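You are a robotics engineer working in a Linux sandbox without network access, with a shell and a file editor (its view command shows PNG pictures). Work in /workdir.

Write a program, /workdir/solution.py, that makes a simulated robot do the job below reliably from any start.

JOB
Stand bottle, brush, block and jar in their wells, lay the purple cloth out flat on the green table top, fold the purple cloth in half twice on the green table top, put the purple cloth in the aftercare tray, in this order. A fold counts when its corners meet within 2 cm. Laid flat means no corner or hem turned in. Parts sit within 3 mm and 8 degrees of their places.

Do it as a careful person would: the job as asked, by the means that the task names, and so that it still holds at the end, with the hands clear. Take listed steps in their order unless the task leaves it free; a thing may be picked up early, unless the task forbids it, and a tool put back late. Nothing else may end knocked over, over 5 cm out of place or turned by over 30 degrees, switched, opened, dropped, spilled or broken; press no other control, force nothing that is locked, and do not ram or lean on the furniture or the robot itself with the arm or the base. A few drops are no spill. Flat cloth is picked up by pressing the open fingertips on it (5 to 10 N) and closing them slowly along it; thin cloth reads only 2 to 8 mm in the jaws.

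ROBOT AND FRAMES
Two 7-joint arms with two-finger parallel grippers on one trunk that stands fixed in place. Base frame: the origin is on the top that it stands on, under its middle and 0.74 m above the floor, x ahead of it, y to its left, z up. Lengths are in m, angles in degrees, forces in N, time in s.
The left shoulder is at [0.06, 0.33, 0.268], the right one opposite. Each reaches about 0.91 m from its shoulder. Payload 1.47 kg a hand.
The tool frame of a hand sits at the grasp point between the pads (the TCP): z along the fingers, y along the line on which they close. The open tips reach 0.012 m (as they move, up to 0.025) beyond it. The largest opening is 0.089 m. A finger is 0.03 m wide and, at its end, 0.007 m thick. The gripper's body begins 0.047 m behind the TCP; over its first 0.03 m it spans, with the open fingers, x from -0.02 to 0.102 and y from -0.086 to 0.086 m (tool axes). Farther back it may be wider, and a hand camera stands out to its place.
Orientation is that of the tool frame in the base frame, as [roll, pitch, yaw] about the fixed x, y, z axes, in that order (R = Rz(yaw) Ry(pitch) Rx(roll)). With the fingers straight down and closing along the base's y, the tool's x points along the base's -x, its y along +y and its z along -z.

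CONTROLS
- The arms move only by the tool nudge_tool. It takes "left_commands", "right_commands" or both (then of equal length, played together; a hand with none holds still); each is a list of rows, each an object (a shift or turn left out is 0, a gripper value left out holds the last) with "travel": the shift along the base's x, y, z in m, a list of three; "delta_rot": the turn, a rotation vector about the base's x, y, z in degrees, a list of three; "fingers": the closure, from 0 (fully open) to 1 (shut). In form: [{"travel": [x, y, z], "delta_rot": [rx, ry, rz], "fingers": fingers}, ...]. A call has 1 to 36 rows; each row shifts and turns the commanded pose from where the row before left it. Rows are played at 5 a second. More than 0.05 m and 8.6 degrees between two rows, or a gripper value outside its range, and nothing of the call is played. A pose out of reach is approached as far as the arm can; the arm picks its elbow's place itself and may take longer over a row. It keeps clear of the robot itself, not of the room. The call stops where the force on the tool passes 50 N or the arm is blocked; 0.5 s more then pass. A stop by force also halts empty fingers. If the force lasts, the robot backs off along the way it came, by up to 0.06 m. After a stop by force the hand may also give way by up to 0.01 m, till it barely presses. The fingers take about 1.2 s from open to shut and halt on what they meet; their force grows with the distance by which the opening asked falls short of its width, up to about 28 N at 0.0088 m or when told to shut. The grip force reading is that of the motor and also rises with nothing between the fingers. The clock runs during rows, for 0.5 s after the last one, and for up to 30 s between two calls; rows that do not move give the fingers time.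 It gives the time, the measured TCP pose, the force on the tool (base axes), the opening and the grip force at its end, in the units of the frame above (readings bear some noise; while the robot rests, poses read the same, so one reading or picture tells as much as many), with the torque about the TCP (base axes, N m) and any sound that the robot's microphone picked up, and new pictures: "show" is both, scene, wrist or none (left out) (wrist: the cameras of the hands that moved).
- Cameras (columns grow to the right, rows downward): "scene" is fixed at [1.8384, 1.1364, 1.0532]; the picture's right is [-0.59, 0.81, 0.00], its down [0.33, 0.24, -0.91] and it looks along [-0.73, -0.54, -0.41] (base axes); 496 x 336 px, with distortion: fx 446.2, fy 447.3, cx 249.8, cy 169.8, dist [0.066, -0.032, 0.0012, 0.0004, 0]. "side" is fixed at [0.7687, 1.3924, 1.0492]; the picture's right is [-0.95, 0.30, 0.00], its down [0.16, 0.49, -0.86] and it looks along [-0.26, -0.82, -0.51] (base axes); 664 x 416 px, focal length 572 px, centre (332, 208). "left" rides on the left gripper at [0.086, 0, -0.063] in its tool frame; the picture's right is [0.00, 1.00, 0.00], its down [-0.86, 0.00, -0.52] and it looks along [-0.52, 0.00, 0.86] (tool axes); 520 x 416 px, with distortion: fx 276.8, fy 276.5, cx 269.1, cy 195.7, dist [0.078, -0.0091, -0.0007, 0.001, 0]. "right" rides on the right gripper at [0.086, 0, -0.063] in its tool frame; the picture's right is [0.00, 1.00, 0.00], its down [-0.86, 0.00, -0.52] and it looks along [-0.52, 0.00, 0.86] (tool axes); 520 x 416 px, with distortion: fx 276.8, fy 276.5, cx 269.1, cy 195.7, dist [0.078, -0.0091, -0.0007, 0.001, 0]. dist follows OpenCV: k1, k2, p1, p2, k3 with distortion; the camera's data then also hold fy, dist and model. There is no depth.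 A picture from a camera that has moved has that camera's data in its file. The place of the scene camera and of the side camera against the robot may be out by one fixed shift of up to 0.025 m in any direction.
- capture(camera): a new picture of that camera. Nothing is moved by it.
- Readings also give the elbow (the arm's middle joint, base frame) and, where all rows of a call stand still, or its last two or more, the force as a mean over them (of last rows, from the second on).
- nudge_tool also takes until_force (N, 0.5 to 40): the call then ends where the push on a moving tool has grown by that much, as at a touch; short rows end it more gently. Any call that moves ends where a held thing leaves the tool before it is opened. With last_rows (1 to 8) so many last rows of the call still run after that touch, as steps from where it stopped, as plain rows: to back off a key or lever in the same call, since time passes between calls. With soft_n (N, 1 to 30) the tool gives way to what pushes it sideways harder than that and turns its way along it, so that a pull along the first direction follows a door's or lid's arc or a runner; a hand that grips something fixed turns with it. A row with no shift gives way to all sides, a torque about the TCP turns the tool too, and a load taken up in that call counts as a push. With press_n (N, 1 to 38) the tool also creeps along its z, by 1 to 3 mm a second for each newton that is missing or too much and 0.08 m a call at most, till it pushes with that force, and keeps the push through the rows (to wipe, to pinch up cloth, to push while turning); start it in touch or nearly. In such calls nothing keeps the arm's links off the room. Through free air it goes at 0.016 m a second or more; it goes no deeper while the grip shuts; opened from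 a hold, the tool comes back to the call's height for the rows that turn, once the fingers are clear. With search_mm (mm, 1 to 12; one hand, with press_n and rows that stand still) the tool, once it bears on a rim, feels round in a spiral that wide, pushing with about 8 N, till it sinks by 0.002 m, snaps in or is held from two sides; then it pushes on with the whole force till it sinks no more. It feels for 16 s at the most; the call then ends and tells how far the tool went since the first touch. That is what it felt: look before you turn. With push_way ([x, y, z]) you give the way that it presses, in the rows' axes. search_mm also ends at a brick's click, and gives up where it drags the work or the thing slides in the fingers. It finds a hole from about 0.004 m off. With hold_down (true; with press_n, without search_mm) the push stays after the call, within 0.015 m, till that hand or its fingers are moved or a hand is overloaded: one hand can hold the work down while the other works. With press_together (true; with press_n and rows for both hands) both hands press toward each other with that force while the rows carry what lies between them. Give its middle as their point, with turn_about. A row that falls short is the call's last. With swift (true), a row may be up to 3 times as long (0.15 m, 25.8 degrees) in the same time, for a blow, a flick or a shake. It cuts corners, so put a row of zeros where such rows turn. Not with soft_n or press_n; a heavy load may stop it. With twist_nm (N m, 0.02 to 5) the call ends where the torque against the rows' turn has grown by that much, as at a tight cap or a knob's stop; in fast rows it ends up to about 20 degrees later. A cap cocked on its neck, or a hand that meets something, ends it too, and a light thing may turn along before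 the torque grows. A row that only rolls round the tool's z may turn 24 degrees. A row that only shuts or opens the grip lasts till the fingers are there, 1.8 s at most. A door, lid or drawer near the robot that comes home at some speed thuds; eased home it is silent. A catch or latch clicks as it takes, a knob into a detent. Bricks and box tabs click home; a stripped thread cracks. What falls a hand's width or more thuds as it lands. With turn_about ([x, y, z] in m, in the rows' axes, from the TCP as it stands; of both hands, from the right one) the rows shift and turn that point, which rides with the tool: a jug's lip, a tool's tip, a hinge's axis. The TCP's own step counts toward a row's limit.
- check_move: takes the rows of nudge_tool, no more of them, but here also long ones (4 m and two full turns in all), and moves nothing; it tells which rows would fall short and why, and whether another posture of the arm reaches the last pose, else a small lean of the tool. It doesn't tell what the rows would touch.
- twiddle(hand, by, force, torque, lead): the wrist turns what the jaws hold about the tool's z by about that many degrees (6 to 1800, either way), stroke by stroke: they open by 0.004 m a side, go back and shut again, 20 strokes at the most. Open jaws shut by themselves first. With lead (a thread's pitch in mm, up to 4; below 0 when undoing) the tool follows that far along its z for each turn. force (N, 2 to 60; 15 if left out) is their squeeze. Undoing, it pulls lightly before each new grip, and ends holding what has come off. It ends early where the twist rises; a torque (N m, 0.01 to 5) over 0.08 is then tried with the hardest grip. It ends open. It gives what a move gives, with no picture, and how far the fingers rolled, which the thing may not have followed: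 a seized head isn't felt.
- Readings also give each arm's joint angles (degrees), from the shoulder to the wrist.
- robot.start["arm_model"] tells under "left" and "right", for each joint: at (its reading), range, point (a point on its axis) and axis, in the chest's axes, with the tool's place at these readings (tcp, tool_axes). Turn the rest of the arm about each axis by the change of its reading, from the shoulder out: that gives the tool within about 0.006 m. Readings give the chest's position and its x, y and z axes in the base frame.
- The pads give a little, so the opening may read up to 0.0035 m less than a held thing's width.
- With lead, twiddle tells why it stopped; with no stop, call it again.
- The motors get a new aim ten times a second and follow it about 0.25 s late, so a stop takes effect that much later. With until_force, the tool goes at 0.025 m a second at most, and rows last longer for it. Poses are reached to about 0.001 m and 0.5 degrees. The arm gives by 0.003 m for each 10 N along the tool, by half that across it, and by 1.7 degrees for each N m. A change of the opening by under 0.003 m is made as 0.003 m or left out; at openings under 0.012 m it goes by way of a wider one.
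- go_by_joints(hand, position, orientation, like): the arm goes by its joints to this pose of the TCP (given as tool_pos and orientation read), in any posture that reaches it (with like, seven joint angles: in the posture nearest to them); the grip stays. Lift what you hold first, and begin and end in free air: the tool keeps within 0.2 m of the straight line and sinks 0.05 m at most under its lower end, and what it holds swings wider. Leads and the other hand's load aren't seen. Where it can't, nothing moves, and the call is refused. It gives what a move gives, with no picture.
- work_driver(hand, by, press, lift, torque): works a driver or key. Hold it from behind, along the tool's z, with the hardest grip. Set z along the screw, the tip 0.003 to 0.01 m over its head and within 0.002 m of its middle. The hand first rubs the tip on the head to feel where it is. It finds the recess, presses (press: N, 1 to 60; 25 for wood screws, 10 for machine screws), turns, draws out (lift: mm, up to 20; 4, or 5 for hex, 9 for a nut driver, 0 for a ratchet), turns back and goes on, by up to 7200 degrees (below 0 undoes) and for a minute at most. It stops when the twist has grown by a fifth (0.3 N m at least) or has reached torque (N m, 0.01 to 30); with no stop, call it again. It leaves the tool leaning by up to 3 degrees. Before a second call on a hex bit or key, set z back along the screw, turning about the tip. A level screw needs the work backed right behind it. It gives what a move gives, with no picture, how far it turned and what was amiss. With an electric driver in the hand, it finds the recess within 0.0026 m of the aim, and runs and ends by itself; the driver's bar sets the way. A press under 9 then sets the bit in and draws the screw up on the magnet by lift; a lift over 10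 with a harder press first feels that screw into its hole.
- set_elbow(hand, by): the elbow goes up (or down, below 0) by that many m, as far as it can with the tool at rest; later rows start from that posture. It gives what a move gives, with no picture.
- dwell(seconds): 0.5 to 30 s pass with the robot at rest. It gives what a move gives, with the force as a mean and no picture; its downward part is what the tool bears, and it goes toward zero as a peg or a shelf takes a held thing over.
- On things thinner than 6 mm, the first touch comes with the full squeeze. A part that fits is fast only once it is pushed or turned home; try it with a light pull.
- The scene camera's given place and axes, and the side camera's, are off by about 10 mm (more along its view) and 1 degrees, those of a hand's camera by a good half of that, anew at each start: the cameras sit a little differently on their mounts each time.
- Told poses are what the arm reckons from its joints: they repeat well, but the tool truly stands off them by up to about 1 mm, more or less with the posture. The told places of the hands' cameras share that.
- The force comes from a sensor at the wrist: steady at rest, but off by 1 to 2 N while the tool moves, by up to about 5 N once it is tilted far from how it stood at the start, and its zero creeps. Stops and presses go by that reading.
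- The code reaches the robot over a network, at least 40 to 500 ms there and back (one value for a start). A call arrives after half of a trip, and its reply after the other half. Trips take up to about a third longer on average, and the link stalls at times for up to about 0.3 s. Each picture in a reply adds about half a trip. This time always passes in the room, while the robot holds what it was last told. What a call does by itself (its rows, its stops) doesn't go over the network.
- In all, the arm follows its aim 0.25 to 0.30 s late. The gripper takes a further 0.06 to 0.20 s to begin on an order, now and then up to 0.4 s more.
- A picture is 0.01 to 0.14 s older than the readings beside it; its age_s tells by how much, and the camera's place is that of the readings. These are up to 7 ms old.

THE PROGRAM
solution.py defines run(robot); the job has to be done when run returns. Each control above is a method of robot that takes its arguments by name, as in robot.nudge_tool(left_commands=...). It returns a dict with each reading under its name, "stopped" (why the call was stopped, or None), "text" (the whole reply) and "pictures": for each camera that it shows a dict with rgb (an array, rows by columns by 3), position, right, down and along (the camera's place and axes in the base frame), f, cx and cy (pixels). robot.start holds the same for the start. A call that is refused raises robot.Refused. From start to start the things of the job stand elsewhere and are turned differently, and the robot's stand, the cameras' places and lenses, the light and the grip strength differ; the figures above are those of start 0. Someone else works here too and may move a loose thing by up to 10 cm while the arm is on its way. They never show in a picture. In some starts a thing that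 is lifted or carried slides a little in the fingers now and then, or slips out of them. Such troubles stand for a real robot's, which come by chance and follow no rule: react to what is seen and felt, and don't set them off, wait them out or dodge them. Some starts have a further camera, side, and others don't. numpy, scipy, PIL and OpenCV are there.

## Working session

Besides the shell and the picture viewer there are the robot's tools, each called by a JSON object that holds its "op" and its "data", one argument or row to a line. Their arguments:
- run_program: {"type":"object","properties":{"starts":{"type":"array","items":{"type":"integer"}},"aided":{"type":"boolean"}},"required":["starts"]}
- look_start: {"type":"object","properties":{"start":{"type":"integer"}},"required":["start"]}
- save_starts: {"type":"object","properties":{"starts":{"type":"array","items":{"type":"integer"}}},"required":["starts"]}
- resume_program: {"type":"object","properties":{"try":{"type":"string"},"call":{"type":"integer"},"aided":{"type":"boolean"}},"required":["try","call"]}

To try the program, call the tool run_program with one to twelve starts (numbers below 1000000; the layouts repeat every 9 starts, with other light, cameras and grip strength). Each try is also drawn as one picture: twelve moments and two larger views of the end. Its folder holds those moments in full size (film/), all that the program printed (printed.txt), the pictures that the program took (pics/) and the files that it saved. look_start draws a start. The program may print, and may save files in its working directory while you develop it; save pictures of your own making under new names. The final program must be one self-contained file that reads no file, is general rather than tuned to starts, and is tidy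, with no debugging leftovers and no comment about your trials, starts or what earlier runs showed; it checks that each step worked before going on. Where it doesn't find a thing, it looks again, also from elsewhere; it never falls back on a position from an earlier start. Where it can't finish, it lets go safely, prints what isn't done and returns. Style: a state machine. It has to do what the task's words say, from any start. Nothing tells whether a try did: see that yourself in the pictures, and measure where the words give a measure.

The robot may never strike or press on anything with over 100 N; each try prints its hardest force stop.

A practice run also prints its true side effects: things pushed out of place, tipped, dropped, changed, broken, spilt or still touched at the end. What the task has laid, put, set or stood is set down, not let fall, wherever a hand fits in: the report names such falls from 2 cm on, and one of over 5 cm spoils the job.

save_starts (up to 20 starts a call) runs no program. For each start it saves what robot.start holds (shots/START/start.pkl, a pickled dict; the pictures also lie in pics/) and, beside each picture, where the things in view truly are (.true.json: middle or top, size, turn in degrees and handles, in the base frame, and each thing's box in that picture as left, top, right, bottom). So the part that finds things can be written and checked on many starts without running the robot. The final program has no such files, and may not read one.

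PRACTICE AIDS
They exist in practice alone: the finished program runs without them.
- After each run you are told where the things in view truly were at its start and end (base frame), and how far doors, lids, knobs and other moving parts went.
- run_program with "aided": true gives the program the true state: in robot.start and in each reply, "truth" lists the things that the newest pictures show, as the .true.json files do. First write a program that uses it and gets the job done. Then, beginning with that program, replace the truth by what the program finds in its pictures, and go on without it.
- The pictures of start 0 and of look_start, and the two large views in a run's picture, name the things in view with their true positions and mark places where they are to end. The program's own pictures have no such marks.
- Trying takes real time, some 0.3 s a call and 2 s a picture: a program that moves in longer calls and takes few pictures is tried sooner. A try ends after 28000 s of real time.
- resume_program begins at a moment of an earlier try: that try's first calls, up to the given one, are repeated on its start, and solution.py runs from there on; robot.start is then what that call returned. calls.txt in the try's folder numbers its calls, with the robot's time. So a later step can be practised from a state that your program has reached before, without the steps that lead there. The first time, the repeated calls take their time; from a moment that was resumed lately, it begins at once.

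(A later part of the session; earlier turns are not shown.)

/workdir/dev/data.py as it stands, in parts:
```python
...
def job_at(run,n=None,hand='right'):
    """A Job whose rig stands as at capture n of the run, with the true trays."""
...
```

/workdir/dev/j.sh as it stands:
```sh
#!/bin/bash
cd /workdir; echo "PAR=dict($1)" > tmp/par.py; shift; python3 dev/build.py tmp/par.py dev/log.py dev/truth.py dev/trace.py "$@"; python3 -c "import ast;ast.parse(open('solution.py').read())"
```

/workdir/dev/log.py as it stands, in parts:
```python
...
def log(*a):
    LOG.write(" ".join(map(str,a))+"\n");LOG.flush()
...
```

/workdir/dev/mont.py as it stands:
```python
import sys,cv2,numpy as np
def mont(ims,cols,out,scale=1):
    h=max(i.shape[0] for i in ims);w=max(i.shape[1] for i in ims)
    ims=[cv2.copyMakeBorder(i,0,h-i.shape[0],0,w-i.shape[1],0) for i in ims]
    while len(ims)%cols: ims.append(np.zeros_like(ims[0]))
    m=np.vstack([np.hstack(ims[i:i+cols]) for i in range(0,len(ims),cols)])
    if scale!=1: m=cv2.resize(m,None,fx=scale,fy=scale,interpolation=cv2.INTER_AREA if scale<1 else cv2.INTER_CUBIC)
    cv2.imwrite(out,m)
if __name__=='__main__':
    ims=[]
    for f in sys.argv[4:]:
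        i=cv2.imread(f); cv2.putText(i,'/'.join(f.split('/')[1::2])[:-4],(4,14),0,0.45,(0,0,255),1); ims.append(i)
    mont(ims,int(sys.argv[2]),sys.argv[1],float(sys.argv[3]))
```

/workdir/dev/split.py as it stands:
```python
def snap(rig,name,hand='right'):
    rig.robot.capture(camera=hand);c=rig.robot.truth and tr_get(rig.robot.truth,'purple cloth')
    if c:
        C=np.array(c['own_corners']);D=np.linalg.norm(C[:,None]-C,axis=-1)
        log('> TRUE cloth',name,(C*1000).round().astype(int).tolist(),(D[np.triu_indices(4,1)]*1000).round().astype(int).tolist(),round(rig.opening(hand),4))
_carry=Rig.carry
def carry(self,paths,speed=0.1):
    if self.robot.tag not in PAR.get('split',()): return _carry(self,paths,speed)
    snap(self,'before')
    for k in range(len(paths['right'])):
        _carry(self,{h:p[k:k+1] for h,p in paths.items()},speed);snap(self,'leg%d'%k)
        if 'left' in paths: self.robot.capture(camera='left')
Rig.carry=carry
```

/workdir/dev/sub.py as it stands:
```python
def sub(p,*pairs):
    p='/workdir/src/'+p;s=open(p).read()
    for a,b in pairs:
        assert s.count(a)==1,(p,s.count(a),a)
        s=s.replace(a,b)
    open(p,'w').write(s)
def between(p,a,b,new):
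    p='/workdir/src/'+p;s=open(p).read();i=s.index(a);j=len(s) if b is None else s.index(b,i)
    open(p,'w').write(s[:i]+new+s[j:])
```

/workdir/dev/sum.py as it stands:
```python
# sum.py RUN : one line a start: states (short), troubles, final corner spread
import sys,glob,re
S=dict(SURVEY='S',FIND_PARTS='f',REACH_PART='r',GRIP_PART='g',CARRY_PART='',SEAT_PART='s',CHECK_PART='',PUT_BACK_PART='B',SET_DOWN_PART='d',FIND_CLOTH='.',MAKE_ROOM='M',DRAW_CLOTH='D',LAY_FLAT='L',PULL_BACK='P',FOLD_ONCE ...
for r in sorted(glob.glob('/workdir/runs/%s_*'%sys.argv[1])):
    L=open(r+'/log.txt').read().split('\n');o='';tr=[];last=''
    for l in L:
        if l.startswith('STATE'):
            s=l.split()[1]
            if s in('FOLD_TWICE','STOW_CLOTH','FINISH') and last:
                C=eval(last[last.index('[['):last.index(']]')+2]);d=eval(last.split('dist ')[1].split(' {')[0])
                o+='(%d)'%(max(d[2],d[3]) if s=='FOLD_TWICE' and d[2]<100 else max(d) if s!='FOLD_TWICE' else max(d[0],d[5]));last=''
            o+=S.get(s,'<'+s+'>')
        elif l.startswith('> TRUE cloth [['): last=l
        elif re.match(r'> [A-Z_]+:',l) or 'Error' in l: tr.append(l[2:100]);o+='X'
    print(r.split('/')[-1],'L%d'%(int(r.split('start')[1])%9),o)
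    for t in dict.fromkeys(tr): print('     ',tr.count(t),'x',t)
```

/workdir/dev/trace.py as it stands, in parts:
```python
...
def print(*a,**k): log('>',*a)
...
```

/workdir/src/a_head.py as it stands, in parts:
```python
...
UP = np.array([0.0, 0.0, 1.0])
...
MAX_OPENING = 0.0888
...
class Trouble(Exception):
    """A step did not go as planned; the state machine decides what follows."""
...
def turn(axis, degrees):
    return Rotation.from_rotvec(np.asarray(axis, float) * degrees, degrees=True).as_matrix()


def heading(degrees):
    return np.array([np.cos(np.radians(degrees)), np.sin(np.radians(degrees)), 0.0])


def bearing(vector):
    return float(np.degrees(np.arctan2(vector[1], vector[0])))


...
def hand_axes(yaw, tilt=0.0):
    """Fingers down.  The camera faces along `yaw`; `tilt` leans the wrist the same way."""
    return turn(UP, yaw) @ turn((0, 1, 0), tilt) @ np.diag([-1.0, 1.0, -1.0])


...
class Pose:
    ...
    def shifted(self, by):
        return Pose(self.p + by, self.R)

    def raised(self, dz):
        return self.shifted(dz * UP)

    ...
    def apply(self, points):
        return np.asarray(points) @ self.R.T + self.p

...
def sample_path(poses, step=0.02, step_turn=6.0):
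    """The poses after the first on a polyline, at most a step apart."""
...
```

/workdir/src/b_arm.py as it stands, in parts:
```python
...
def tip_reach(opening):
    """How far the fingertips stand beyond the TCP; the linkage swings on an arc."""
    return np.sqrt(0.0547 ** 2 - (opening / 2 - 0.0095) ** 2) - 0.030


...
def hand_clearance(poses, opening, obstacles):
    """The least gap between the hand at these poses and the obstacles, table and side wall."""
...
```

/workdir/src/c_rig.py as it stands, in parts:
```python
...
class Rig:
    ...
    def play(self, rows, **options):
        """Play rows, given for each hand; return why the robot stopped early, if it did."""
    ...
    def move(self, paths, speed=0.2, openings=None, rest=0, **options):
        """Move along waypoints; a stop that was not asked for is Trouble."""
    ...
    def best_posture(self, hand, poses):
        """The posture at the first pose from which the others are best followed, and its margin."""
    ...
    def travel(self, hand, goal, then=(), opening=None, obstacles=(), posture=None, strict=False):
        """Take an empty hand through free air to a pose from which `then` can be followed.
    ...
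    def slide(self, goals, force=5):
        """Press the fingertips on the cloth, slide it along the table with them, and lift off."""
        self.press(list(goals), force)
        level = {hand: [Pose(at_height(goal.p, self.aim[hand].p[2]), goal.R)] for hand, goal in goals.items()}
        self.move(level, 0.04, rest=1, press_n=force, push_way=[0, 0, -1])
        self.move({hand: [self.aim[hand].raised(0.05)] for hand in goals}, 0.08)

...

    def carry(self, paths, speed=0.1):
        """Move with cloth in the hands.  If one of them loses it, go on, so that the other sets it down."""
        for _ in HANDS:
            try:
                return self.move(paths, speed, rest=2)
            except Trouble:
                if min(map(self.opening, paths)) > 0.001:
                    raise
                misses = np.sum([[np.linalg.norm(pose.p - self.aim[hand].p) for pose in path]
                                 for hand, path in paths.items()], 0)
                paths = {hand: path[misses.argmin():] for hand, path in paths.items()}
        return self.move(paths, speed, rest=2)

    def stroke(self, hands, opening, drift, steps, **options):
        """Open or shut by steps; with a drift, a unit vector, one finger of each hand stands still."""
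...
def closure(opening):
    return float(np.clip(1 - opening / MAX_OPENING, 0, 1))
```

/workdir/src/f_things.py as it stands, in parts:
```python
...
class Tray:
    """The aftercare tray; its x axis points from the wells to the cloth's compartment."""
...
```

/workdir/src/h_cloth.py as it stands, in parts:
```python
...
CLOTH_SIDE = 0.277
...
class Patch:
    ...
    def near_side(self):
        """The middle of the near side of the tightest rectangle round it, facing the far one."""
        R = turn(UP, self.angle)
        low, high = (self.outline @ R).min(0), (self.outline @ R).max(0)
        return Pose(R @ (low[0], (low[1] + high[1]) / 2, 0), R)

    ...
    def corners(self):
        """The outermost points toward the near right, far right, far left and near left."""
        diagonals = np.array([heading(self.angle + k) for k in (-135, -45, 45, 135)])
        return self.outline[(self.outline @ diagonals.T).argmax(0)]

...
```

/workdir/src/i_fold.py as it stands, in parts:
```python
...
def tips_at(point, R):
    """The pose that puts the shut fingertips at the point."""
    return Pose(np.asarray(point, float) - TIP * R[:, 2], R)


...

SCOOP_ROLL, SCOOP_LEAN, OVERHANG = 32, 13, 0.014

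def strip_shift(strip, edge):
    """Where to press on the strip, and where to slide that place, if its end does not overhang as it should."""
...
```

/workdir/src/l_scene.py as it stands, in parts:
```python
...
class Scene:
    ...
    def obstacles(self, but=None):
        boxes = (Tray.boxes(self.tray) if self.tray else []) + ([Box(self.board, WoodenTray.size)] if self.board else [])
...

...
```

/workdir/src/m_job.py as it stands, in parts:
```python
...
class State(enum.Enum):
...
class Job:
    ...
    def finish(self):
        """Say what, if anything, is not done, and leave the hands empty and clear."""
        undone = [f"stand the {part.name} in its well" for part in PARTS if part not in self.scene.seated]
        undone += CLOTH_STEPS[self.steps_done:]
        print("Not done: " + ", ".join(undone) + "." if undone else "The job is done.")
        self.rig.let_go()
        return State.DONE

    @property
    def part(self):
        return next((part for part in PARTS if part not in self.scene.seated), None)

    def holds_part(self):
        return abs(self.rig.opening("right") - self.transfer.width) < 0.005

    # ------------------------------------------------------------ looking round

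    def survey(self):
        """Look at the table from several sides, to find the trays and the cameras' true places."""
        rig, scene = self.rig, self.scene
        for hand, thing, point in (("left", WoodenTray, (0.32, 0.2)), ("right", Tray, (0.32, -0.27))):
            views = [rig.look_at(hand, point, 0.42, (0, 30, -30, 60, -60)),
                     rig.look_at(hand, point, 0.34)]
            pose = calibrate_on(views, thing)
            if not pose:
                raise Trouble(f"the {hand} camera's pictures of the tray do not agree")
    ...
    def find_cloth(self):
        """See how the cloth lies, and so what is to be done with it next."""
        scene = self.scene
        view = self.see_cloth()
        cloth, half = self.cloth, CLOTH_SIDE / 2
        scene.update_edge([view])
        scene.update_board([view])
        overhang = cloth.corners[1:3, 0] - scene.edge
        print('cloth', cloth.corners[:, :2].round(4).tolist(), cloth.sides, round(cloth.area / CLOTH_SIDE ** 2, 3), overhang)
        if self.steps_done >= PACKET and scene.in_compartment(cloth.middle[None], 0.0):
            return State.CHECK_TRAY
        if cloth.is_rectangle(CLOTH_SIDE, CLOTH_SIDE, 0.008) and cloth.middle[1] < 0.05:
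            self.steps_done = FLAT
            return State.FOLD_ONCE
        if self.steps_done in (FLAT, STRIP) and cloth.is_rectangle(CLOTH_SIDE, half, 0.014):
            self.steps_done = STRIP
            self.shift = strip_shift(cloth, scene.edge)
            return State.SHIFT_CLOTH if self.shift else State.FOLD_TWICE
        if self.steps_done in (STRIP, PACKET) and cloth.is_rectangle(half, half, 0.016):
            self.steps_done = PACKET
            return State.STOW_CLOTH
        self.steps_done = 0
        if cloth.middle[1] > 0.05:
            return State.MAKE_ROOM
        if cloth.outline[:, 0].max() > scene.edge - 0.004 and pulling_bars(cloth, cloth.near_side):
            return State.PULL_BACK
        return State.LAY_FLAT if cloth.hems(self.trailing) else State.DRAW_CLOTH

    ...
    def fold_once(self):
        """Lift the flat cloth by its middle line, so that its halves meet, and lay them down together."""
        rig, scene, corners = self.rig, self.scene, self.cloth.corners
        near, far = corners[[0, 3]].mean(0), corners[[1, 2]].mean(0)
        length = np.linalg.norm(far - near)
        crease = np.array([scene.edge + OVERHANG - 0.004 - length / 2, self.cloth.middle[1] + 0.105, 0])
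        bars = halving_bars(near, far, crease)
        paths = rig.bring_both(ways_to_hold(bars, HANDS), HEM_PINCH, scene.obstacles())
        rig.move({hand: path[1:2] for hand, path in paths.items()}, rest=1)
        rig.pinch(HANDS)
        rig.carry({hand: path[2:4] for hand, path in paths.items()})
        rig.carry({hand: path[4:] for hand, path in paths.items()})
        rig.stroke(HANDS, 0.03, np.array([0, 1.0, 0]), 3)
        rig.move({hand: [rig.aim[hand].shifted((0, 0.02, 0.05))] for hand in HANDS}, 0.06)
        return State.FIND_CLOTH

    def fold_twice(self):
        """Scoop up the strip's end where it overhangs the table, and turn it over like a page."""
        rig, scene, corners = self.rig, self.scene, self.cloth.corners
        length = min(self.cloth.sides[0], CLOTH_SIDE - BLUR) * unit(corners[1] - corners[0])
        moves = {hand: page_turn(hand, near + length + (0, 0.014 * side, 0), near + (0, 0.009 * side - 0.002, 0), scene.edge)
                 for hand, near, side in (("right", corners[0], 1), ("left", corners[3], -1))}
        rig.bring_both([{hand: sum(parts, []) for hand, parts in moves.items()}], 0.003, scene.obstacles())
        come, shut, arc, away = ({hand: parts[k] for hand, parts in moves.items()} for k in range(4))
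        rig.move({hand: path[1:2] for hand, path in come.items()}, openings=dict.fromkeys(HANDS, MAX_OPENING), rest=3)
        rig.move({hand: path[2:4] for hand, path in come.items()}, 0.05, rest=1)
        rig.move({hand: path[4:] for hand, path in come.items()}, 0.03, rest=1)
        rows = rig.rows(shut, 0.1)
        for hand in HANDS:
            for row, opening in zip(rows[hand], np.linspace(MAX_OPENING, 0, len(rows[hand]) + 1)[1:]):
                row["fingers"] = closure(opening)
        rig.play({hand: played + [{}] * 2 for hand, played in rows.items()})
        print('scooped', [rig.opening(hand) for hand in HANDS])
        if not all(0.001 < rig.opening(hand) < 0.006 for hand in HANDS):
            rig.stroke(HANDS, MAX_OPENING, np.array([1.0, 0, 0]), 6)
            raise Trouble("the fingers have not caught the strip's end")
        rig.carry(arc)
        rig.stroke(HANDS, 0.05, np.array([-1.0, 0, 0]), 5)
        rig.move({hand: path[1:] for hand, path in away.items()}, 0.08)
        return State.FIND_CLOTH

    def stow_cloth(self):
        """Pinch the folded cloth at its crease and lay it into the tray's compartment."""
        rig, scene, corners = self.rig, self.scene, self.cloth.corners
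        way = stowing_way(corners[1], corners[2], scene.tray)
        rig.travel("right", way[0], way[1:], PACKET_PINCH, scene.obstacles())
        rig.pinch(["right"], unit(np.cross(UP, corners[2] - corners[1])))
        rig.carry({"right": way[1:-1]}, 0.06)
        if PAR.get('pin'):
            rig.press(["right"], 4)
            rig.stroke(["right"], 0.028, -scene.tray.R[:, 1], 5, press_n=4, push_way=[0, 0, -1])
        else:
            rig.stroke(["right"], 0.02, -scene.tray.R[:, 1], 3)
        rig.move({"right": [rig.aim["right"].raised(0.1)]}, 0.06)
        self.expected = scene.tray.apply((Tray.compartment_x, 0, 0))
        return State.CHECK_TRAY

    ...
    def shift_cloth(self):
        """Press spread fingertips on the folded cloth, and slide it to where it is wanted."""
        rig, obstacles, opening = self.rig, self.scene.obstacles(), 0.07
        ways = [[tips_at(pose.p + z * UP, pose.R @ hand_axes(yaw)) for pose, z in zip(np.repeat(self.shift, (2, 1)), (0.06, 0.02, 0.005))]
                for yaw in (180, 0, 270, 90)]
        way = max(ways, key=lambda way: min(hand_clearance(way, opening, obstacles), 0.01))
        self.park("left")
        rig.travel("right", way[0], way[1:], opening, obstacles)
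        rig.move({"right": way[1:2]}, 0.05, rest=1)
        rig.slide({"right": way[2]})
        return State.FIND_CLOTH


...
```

```bash
cd /workdir && cat > tmp/e.py <<'EOF'
exec(open('/workdir/dev/sub.py').read())
between('i_fold.py','SCOOP_ROLL, SCOOP_LEAN',None,'''SCOOP_ROLL = 32
STRIP_OVERHANG, PACKET_OVERHANG = 0.014, 0.011


def shift_to_edge(cloth, length, edge, overhang):
    """Where to press on the folded cloth and where to slide that place, unless its end overhangs as it should."""
    if np.abs(cloth.corners[1:3, 0] - edge - overhang).max() < 0.75 * overhang:
        return None
    near = cloth.near_side
    far = Pose(cloth.corners[1:3].mean(0), turn(UP, bearing(cloth.corners[2] - cloth.corners[1]) - 90))
    goal = Pose(np.array([edge + overhang, far.p[1], 0]), np.eye(3))
    back = Pose(np.array([-0.036 if goal.p[0] > far.p[0] else 0.04 - length, 0, 0]), np.eye(3))
    return far @ back, goal @ back


def scoop_pose(point, axes, roll, opening):
    """The pose, rolled from those axes toward the table, that puts the far fingertip's inner edge at the point."""
    R = turn((0, 1, 0), roll) @ axes
    outward = R[:, 1] * np.sign(R[0, 1])
    return Pose(point - (tip_reach(opening) + 0.0015) * R[:, 2] - opening / 2 * outward, R)


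def scoop_at(brink, axes, depth):
    """Poses that bring one finger up under cloth that overhangs the table's edge, and those in which they shut."""
    way = [(0.03, 0.17), (0.03, 0.02), (0.03, -0.031), (0.007, -0.031), (0.003, -0.004), (-0.001, 0.007), (-0.005, 0.009)]
    come = [scoop_pose(brink + (x, 0, z), axes, SCOOP_ROLL - 14 * (z > 0.1), MAX_OPENING) for x, z in way]
    shut = [scoop_pose(brink + (-0.005 - (depth - 0.005) * share ** 2, 0, 0.009), axes, SCOOP_ROLL,
                       MAX_OPENING + share * (0.003 - MAX_OPENING)) for share in np.linspace(0, 1, 9)[1:]]
    return come, shut


def page_turn(hand, far, near, edge):
    """Poses that scoop up the hem at `far`, turn it over onto `near`, and come away; the hands lean apart."""
    axes, brink = hand_axes(270 if hand == "left" else 90, -13), np.array([edge, far[1], 0])
    held = brink + (-0.013, 0, 0.009)
    laid = near + (far[0] - edge + 0.021, 0, 0.017)
    arc = [scoop_pose(held + share * (laid - held) + z * UP, axes, SCOOP_ROLL - (SCOOP_ROLL + 5) * min(1, 1.4 * share), 0.003)
           for share, z in ((0.15, 0.035), (0.35, 0.072), (0.55, 0.083), (0.79, 0.074), (0.9, 0.045), (0.968, 0.018), (1, 0))]
    away = [arc[-1].shifted((x, 0, z)) for x, z in ((-0.024, 0), (-0.024, 0.04), (0.06, 0.11))]
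    return *scoop_at(brink, axes, 0.013), arc, away


def stowing_way(crease, edge, tray):
    """Poses that scoop up the packet by its crease, swing it round to face the tray, and draw it over the rim."""
    def crease_at(point, angle, roll):
        return tips_at(point, turn(heading(angle + 90), roll) @ hand_axes(angle + 90))

    def compartment(y, z):
        return tray.apply((Tray.compartment_x + 0.005, y, z))

    brink, end = np.array([edge, crease[1], 0]), bearing(tray.R[:, 0]) - 90
    middle = crease - (0.07, 0, 0)
    pivot = [crease_at(middle + share ** 2 * (compartment(0.24, 0) - middle) + 0.05 * heading(share * end)
                       + (0.03 * np.sin(np.pi * share), 0, 0.02), share * end, SCOOP_ROLL * (1 - share / 2))
             for share in (0.25, 0.5, 0.75, 1)]
    over = [crease_at(compartment(y, z), end, roll)
            for y, z, roll in ((0.13, 0.045, 16), (0.03, 0.05, 10), (-0.03, 0.035, 2), (-0.053, 0.013, 0))]
    return *scoop_at(brink, hand_axes(90), PAR.get('depth', 0.008)), pivot + over, [over[-1].raised(0.1)]
''')
sub('c_rig.py',('''    def carry(self''','''    def scoop(self, come, shut):
        """Rise with one finger under cloth that overhangs the table, and shut the other one down on it."""
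        self.move({hand: path[1:2] for hand, path in come.items()}, openings=dict.fromkeys(come, MAX_OPENING), rest=3)
        self.move({hand: path[2:4] for hand, path in come.items()}, 0.05, rest=1)
        self.move({hand: path[4:] for hand, path in come.items()}, 0.03, rest=1)
        rows = self.rows(shut, 0.1)
        for played in rows.values():
            for row, opening in zip(played, np.linspace(MAX_OPENING, 0, len(played) + 1)[1:]):
                row["fingers"] = closure(opening)
        self.play({hand: played + [{}] * 2 for hand, played in rows.items()})
        print('scooped', [self.opening(hand) for hand in come])
        if not all(map(self.holds, come)):
            self.stroke(come, MAX_OPENING, np.array([1.0, 0, 0]), 6)
            raise Trouble("the fingers have not caught the cloth's end")

    def carry(self'''))
between('m_job.py','''        rig.move({hand: path[1:2] for hand, path in come.items()}''','        rig.carry(arc)','''        rig.scoop(come, shut)
''')
between('m_job.py','    def stow_cloth(self):','        rig.move({"right": [rig.aim["right"].raised(0.1)]}, 0.06)','''    def stow_cloth(self):
        """Scoop up the packet by its crease and lay it into the tray's compartment."""
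        rig, scene = self.rig, self.scene
        come, shut, way, away = stowing_way(self.cloth.corners[1:3].mean(0), scene.edge, scene.tray)
        rig.travel("right", come[0], come[1:] + shut + way + away, MAX_OPENING, scene.obstacles())
        rig.scoop({"right": come}, {"right": shut})
        rig.carry({"right": way}, 0.06)
        rig.stroke(["right"], 0.02, -scene.tray.R[:, 1], 3)
''')
sub('m_job.py',('self.shift = strip_shift(cloth, scene.edge)','self.shift = shift_to_edge(cloth, CLOTH_SIDE, scene.edge, STRIP_OVERHANG)'),
('''            return State.STOW_CLOTH
''','''            self.shift = shift_to_edge(cloth, half, scene.edge, PACKET_OVERHANG)
            return State.SHIFT_CLOTH if self.shift else State.STOW_CLOTH
'''),('scene.edge + OVERHANG','scene.edge + STRIP_OVERHANG'),
('''        rig.slide({"right": way[2]})
''','''        rig.slide({"right": way[2]})
        self.expected = self.cloth.middle + self.shift[1].p - self.shift[0].p
'''))
EOF
python3 tmp/e.py && cat > tmp/t.py <<'EOF'
exec(open('/workdir/dev/data.py').read())
PAR={}
for run in ['074_start%d'%k for k in (45,48,49,50,51,52,53,54,55)]+['071_start38']:
    n=int([l for l in open('/workdir/runs/%s/log.txt'%run) if 'STATE STOW' in l][0].split()[-1])
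    j=job_at(run,n);c=j.cloth;sh=shift_to_edge(c,0.139,0.544,0.011)
    crease=np.array([0.555,c.corners[1:3,1].mean(),0]);come,shut,way,away=stowing_way(crease,0.544,j.scene.tray)
    q,m=j.rig.best_posture('right',come+shut+way+away)
    print(run,sh[0].p,sh[1].p,bearing(sh[0].R[:,0]).__round__(1),round(m,3),q.round(),'hand',round(hand_clearance(sample_path(way),0.005,j.scene.obstacles()),3))
EOF
python3 tmp/t.py
```

```text
074_start45 [ 0.38 -0.1   0.  ] [ 0.519 -0.103  0.   ] -3.9 0.021 [-10.  33.  44.  85. -13.  86. 125.] hand 0.017
074_start48 [ 0.368 -0.064  0.   ] [ 0.519 -0.064  0.   ] -0.0 0.031 [ 62.  42. -55.  78.  36.  95.  97.] hand 0.017
074_start49 [ 0.369 -0.074  0.   ] [ 0.519 -0.076  0.   ] -3.6 0.031 [ 62.  41. -56.  80.  35.  95.  96.] hand 0.017
074_start50 [ 0.374 -0.063  0.   ] [ 0.519 -0.063  0.   ] -0.0 0.031 [ 62.  42. -55.  78.  36.  95.  97.] hand 0.017
074_start51 [ 0.373 -0.095  0.   ] [ 0.519 -0.098  0.   ] -5.2 0.02 [  4.  29.  25.  85.  -4.  85. 118.] hand 0.017
074_start52 [ 0.36  -0.104  0.   ] [ 0.519 -0.105  0.   ] -0.9 0.03 [  3.  28.  24.  85.  -3.  85. 118.] hand 0.017
074_start53 [ 0.37  -0.091  0.   ] [ 0.519 -0.093  0.   ] -2.4 0.025 [  4.  29.  26.  84.  -4.  85. 119.] hand 0.015
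074_start54 [ 0.382 -0.103  0.   ] [ 0.519 -0.106  0.   ] -4.1 0.02 [  2.  28.  26.  86.  -4.  85. 118.] hand 0.017
074_start55 [ 0.374 -0.087  0.   ] [ 0.519 -0.087  0.   ] -0.6 0.03 [ -8.  35.  44.  83. -13.  87. 126.] hand 0.017
071_start38 [ 0.379 -0.103  0.   ] [ 0.519 -0.107  0.   ] -6.0 0.031 [ 62.  39. -57.  84.  34.  93.  93.] hand 0.017
```

```bash
cd /workdir && cat > tmp/e.py <<'EOF'
exec(open('/workdir/dev/sub.py').read())
between('i_fold.py','    if np.abs(cloth.corners[1:3, 0]','    goal = Pose(np.array([edge + overhang','''    far = cloth.far_side
    if abs(far.p[0] - edge - overhang) < 0.5 * overhang and abs(cloth.angle) < 5:
        return None
''')
sub('h_cloth.py',('''    @property
    def corners(self):''','''    @property
    def far_side(self):
        """The middle of its far side, with the axes of near_side."""
        near = self.near_side
        local = near.local(self.outline)
        middle = local[(np.abs(local[:, 1]) < 0.03) & (local[:, 0] > local[:, 0].mean())]
        return near @ Pose(np.array([np.median(middle[:, 0]), 0, 0]), np.eye(3))

    @property
    def corners(self):'''))
sub('m_job.py',("stowing_way(self.cloth.corners[1:3].mean(0),","stowing_way(self.cloth.far_side.p,"))
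EOF
python3 tmp/e.py && dev/j.sh "begin='FIND_CLOTH',folds=2,at=(0.36,-0.09,0),split=('STOW_CLOTH',)" dev/split.py
```

```text
(no output)
```

{"op": "resume_program", "data": {
  "try": "074_start51",
  "call": 185,
  "aided": true
}}

```text
start 51: the program ran to its end; ended at 494 s after 48 calls; force stops 0; side effects: none; picture: runs/077_start51/film.png
truly, at the start (base frame, m): aftercare tray middle [0.378, -0.397, 0.014], turned 88.0 degrees; chain wash bottle middle [0.306, -0.148, 0.04], turned 52.0 degrees; chain brush middle [0.245, -0.127, 0.038], turned 65.0 degrees; buffing block middle [0.349, -0.235, 0.03], turned 117.0 degrees; polish jar middle [0.416, -0.135, 0.021], turned 98.0 degrees; purple cloth middle [0.341, 0.235, 0.011], its own corners [[0.455, 0.157, 0.001], [0.467, 0.328, 0.003], [0.196, 0.299, 0.001], [0.208, 0.145, 0.006]], 61% lying open; green table top top [0.185, -0.073, 0.0], turned -90.0 degrees; aftercare tray top [0.41, -0.398, 0.004], turned -92.0 degrees; wooden tray middle [0.277, 0.115, 0.009], turned 70.0 degrees
truly, at the end (base frame, m): aftercare tray middle [0.379, -0.398, 0.014], turned 88.0 degrees; chain wash bottle middle [0.284, -0.461, 0.044], turned 52.0 degrees; chain brush middle [0.286, -0.42, 0.042], turned 45.0 degrees; buffing block middle [0.287, -0.382, 0.034], turned 87.0 degrees; polish jar middle [0.29, -0.332, 0.025], turned 98.0 degrees; purple cloth middle [0.415, -0.405, 0.008], its own corners [[0.344, -0.34, 0.007], [0.355, -0.334, 0.01], [0.349, -0.344, 0.01], [0.353, -0.339, 0.005]], 27% lying open; green table top top [0.185, -0.073, 0.0], turned -90.0 degrees; aftercare tray top [0.411, -0.399, 0.004], turned -92.0 degrees; wooden tray middle [0.281,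 0.148, 0.009], turned 78.0 degrees; battery pack middle [0.27, 0.468, 0.025], turned 90.0 degrees; red lead middle [0.385, 0.538, 0.003]; yellow lead middle [0.465, 0.538, 0.003]; lens stand middle [0.269, 0.57, 0.055], turned 90.0 degrees
```

```bash
cd /workdir; cat runs/077_start51/log.txt | grep -v "capture\|sits" | sed 's/ q\[[^]]*\]//g' | cut -c1-170
```

```text
STATE FIND_CLOTH 410.5 n 0
  #1 413s nudge  r p[0.3946, -0.0885, 0.3189] F[-0.5, 0.1, 0.2] w0.0888  
> edge 0.0 0 0.544
> cloth [[0.2761, -0.1676], [0.4054, -0.1779], [0.4167, -0.0385], [0.2759, -0.0249]] [0.1297 0.1399 0.1414 0.1426] 0.254 [-0.1386 -0.1273]
> TRUE cloth [[275, -169, 3], [268, -158, 5], [279, -164, 7], [273, -158, 1]] dist [13, 8, 11, 13, 6, 10] {'lies_open': 0.26}
STATE SHIFT_CLOTH 412.7 n 2
  #3 416s nudge  r p[0.3779, -0.1049, 0.0858] F[-0.3, 0.1, 0.4] w0.0701  
  #4 418s nudge  r p[0.378, -0.1048, 0.0461] F[-0.3, 0.2, 0.2] w0.0701  
  #5 420s nudge {'until_force': 3.5} r p[0.379, -0.1044, 0.0233] F[0.1, 0.0, 2.1] w0.0701 STOP stopped in row 8 (right hand): the force on the tool changed by as much as 
  #6 421s nudge {'press_n': 5, 'push_way': [0, 0, -1]} r p[0.3789, -0.1046, 0.023] F[0.5, 0.7, 4.1] w0.0703  
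  #7 426s nudge {'press_n': 5, 'push_way': [0, 0, -1]} r p[0.5188, -0.1074, 0.0231] F[-1.8, 0.3, 4.9] w0.0703  
  #8 428s nudge  r p[0.5192, -0.1082, 0.0711] F[-0.5, 0.0, 0.3] w0.0701  
STATE FIND_CLOTH 427.8 n 8
  #9 430s nudge  r p[0.3702, -0.1037, 0.3008] F[-0.4, 0.3, 0.2] w0.0888  
> edge 1.0 49 0.5449332675384727
> cloth [[0.4217, -0.1785], [0.5597, -0.1796], [0.5582, -0.0358], [0.4204, -0.0359]] [0.138  0.1439 0.1377 0.1427] 0.261 [0.0148 0.0132]
> TRUE cloth [[421, -181, 3], [413, -171, 5], [425, -176, 6], [418, -170, 1]] dist [13, 7, 12, 13, 6, 10] {'lies_open': 0.27}
STATE SHIFT_CLOTH 430.5 n 10
  #11 433s nudge  r p[0.4634, -0.1067, 0.0855] F[-0.2, -0.3, 0.0] w0.0701  
  #12 435s nudge  r p[0.463, -0.1069, 0.046] F[-0.2, 0.0, 0.1] w0.0701  
  #13 438s nudge {'until_force': 3.5} r p[0.4636, -0.1065, 0.0236] F[-0.4, 0.1, 1.9] w0.0701 STOP stopped in row 8 (right hand): the force on the tool changed by as much 
  #14 439s nudge {'press_n': 5, 'push_way': [0, 0, -1]} r p[0.4639, -0.1063, 0.0232] F[-1.4, -0.4, 4.2] w0.0703  
  #15 440s nudge {'press_n': 5, 'push_way': [0, 0, -1]} r p[0.4585, -0.108, 0.0231] F[0.8, -0.2, 3.7] w0.0703  
  #16 442s nudge  r p[0.457, -0.1083, 0.0708] F[-0.4, -0.2, 0.1] w0.0701  
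STATE FIND_CLOTH 441.8 n 16
  #17 444s nudge  r p[0.3699, -0.1085, 0.3001] F[-0.7, -0.1, 0.3] w0.0888  
> edge 0.9795918367346939 49 0.5444257574591627
> cloth [[0.4185, -0.1822], [0.5551, -0.1809], [0.5522, -0.0357], [0.4142, -0.0377]] [0.1366 0.1453 0.138  0.1446] 0.262 [0.0107 0.0077]
> TRUE cloth [[417, -184, 3], [409, -173, 5], [420, -178, 7], [414, -173, 1]] dist [14, 8, 12, 12, 6, 10] {'lies_open': 0.27}
STATE STOW_CLOTH 444.5 n 18
  #19 449s nudge  r p[0.5361, -0.1088, 0.1957] F[-0.5, 0.0, 0.2] w0.0888  
  #20 452s nudge  r p[0.5431, -0.1086, 0.0549] F[-0.5, -0.1, 0.0] w0.0888  
  #21 455s nudge  r p[0.5206, -0.1091, 0.0041] F[-0.4, -0.3, 0.1] w0.0888  
  #22 457s nudge  r p[0.5089, -0.1082, 0.0442] F[-0.4, -0.2, 0.0] w0.0888  
  #23 460s nudge  r p[0.5485, -0.1087, 0.0329] F[-1.1, -0.1, 3.5] w0.0041  
> scooped [0.0041]
> TRUE cloth before [[420, -182, 3], [412, -172, 5], [424, -177, 7], [417, -171, 1]] [13, 8, 12, 13, 6, 11] 0.0041
  #25 462s nudge  r p[0.5608, -0.1362, 0.0423] F[-0.4, 0.1, -0.1] w0.0041  
> TRUE cloth leg0 [[420, -165, 3], [416, -152, 5], [425, -161, 7], [421, -154, 1]] [14, 8, 11, 13, 7, 10] 0.0041
  #27 464s nudge  r p[0.5425, -0.1647, 0.0436] F[-0.1, 0.5, 0.3] w0.0041  
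> TRUE cloth leg1 [[404, -145, 3], [404, -131, 5], [410, -142, 7], [408, -134, 1]] [14, 8, 12, 13, 6, 10] 0.0041
  #29 467s nudge  r p[0.4931, -0.1924, 0.0435] F[-0.4, 0.2, 0.0] w0.0041  
> TRUE cloth leg2 [[381, -109, 3], [388, -98, 5], [388, -110, 6], [390, -102, 1]] [13, 8, 12, 12, 6, 10] 0.0041
  #31 470s nudge  r p[0.4217, -0.2164, 0.0441] F[-0.3, 0.2, 0.3] w0.0041  
> TRUE cloth leg3 [[356, -96, 3], [367, -89, 5], [362, -100, 6], [367, -94, 1]] [13, 8, 11, 12, 6, 9] 0.0041
  #33 473s nudge  r p[0.4198, -0.2764, 0.0698] F[-0.5, 0.1, -0.3] w0.0041  
> TRUE cloth leg4 [[346, -172, 3], [357, -164, 5], [352, -175, 7], [357, -169, 1]] [14, 8, 12, 12, 6, 10] 0.0041
  #35 476s nudge  r p[0.4172, -0.3733, 0.0752] F[-0.2, 0.1, -0.1] w0.0041  
> TRUE cloth leg5 [[344, -270, 5], [355, -265, 3], [349, -273, 13], [354, -270, 1]] [12, 10, 11, 14, 5, 13] 0.0041
  #37 479s nudge  r p[0.415, -0.4294, 0.0613] F[-0.5, 0.4, 0.1] w0.0041  
> TRUE cloth leg6 [[341, -325, 8], [352, -319, 10], [347, -329, 11], [351, -324, 5]] [13, 8, 10, 11, 7, 9] 0.0041
  #39 481s nudge  r p[0.4151, -0.4518, 0.0418] F[-0.8, 1.9, 5.5] w0.0041  
> TRUE cloth leg7 [[344, -340, 7], [355, -334, 10], [350, -344, 11], [353, -339, 5]] [13, 8, 9, 11, 7, 8] 0.0041
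  #41 483s nudge  r p[0.4135, -0.4595, 0.0392] F[-0.3, 0.0, 0.1] w0.0199  
  #42 486s nudge  r p[0.4142, -0.4599, 0.1386] F[-0.4, 0.0, 0.0] w0.0199  
STATE CHECK_TRAY 485.7 n 42
  #43 491s nudge  r p[0.3685, -0.4049, 0.2368] F[-0.4, 0.0, 0.3] w0.0888  
  #45 494s nudge  r p[0.4449, -0.3967, 0.3202] F[-0.1, 0.2, -0.1] w0.0888  
> cloth [[0.3419, -0.473], [0.4801, -0.4755], [0.4838, -0.3378], [0.3463, -0.3408]] [0.1382 0.1378 0.1376 0.1323] 0.251
> TRUE cloth [[344, -340, 7], [355, -334, 10], [349, -344, 10], [353, -339, 5]] dist [13, 7, 9, 12, 7, 8] {'lies_open': 0.27}
STATE FINISH 493.7 n 46
> The job is done.
```

```bash
cd /workdir && cat > tmp/e.py <<'EOF'
exec(open('/workdir/dev/sub.py').read())
sub('i_fold.py',("STRIP_OVERHANG, PACKET_OVERHANG = 0.014, 0.011","STRIP_OVERHANG, PACKET_OVERHANG = 0.014, 0.010"),
("< 0.5 * overhang and","< 0.0065 and"),("PAR.get('depth', 0.008)","0.008"),
("(-0.053, 0.013, 0))]","(crease[0] - edge - 0.062, 0.018, 0))]"))
EOF
python3 tmp/e.py && dev/j.sh "" && sed -i "s/CHECK_TRAY='c'/CHECK_TRAY='c',SHIFT_CLOTH='h',LET_GO='',SHAKE_OUT='K'/" dev/sum.py
```

```text
(no output)
```

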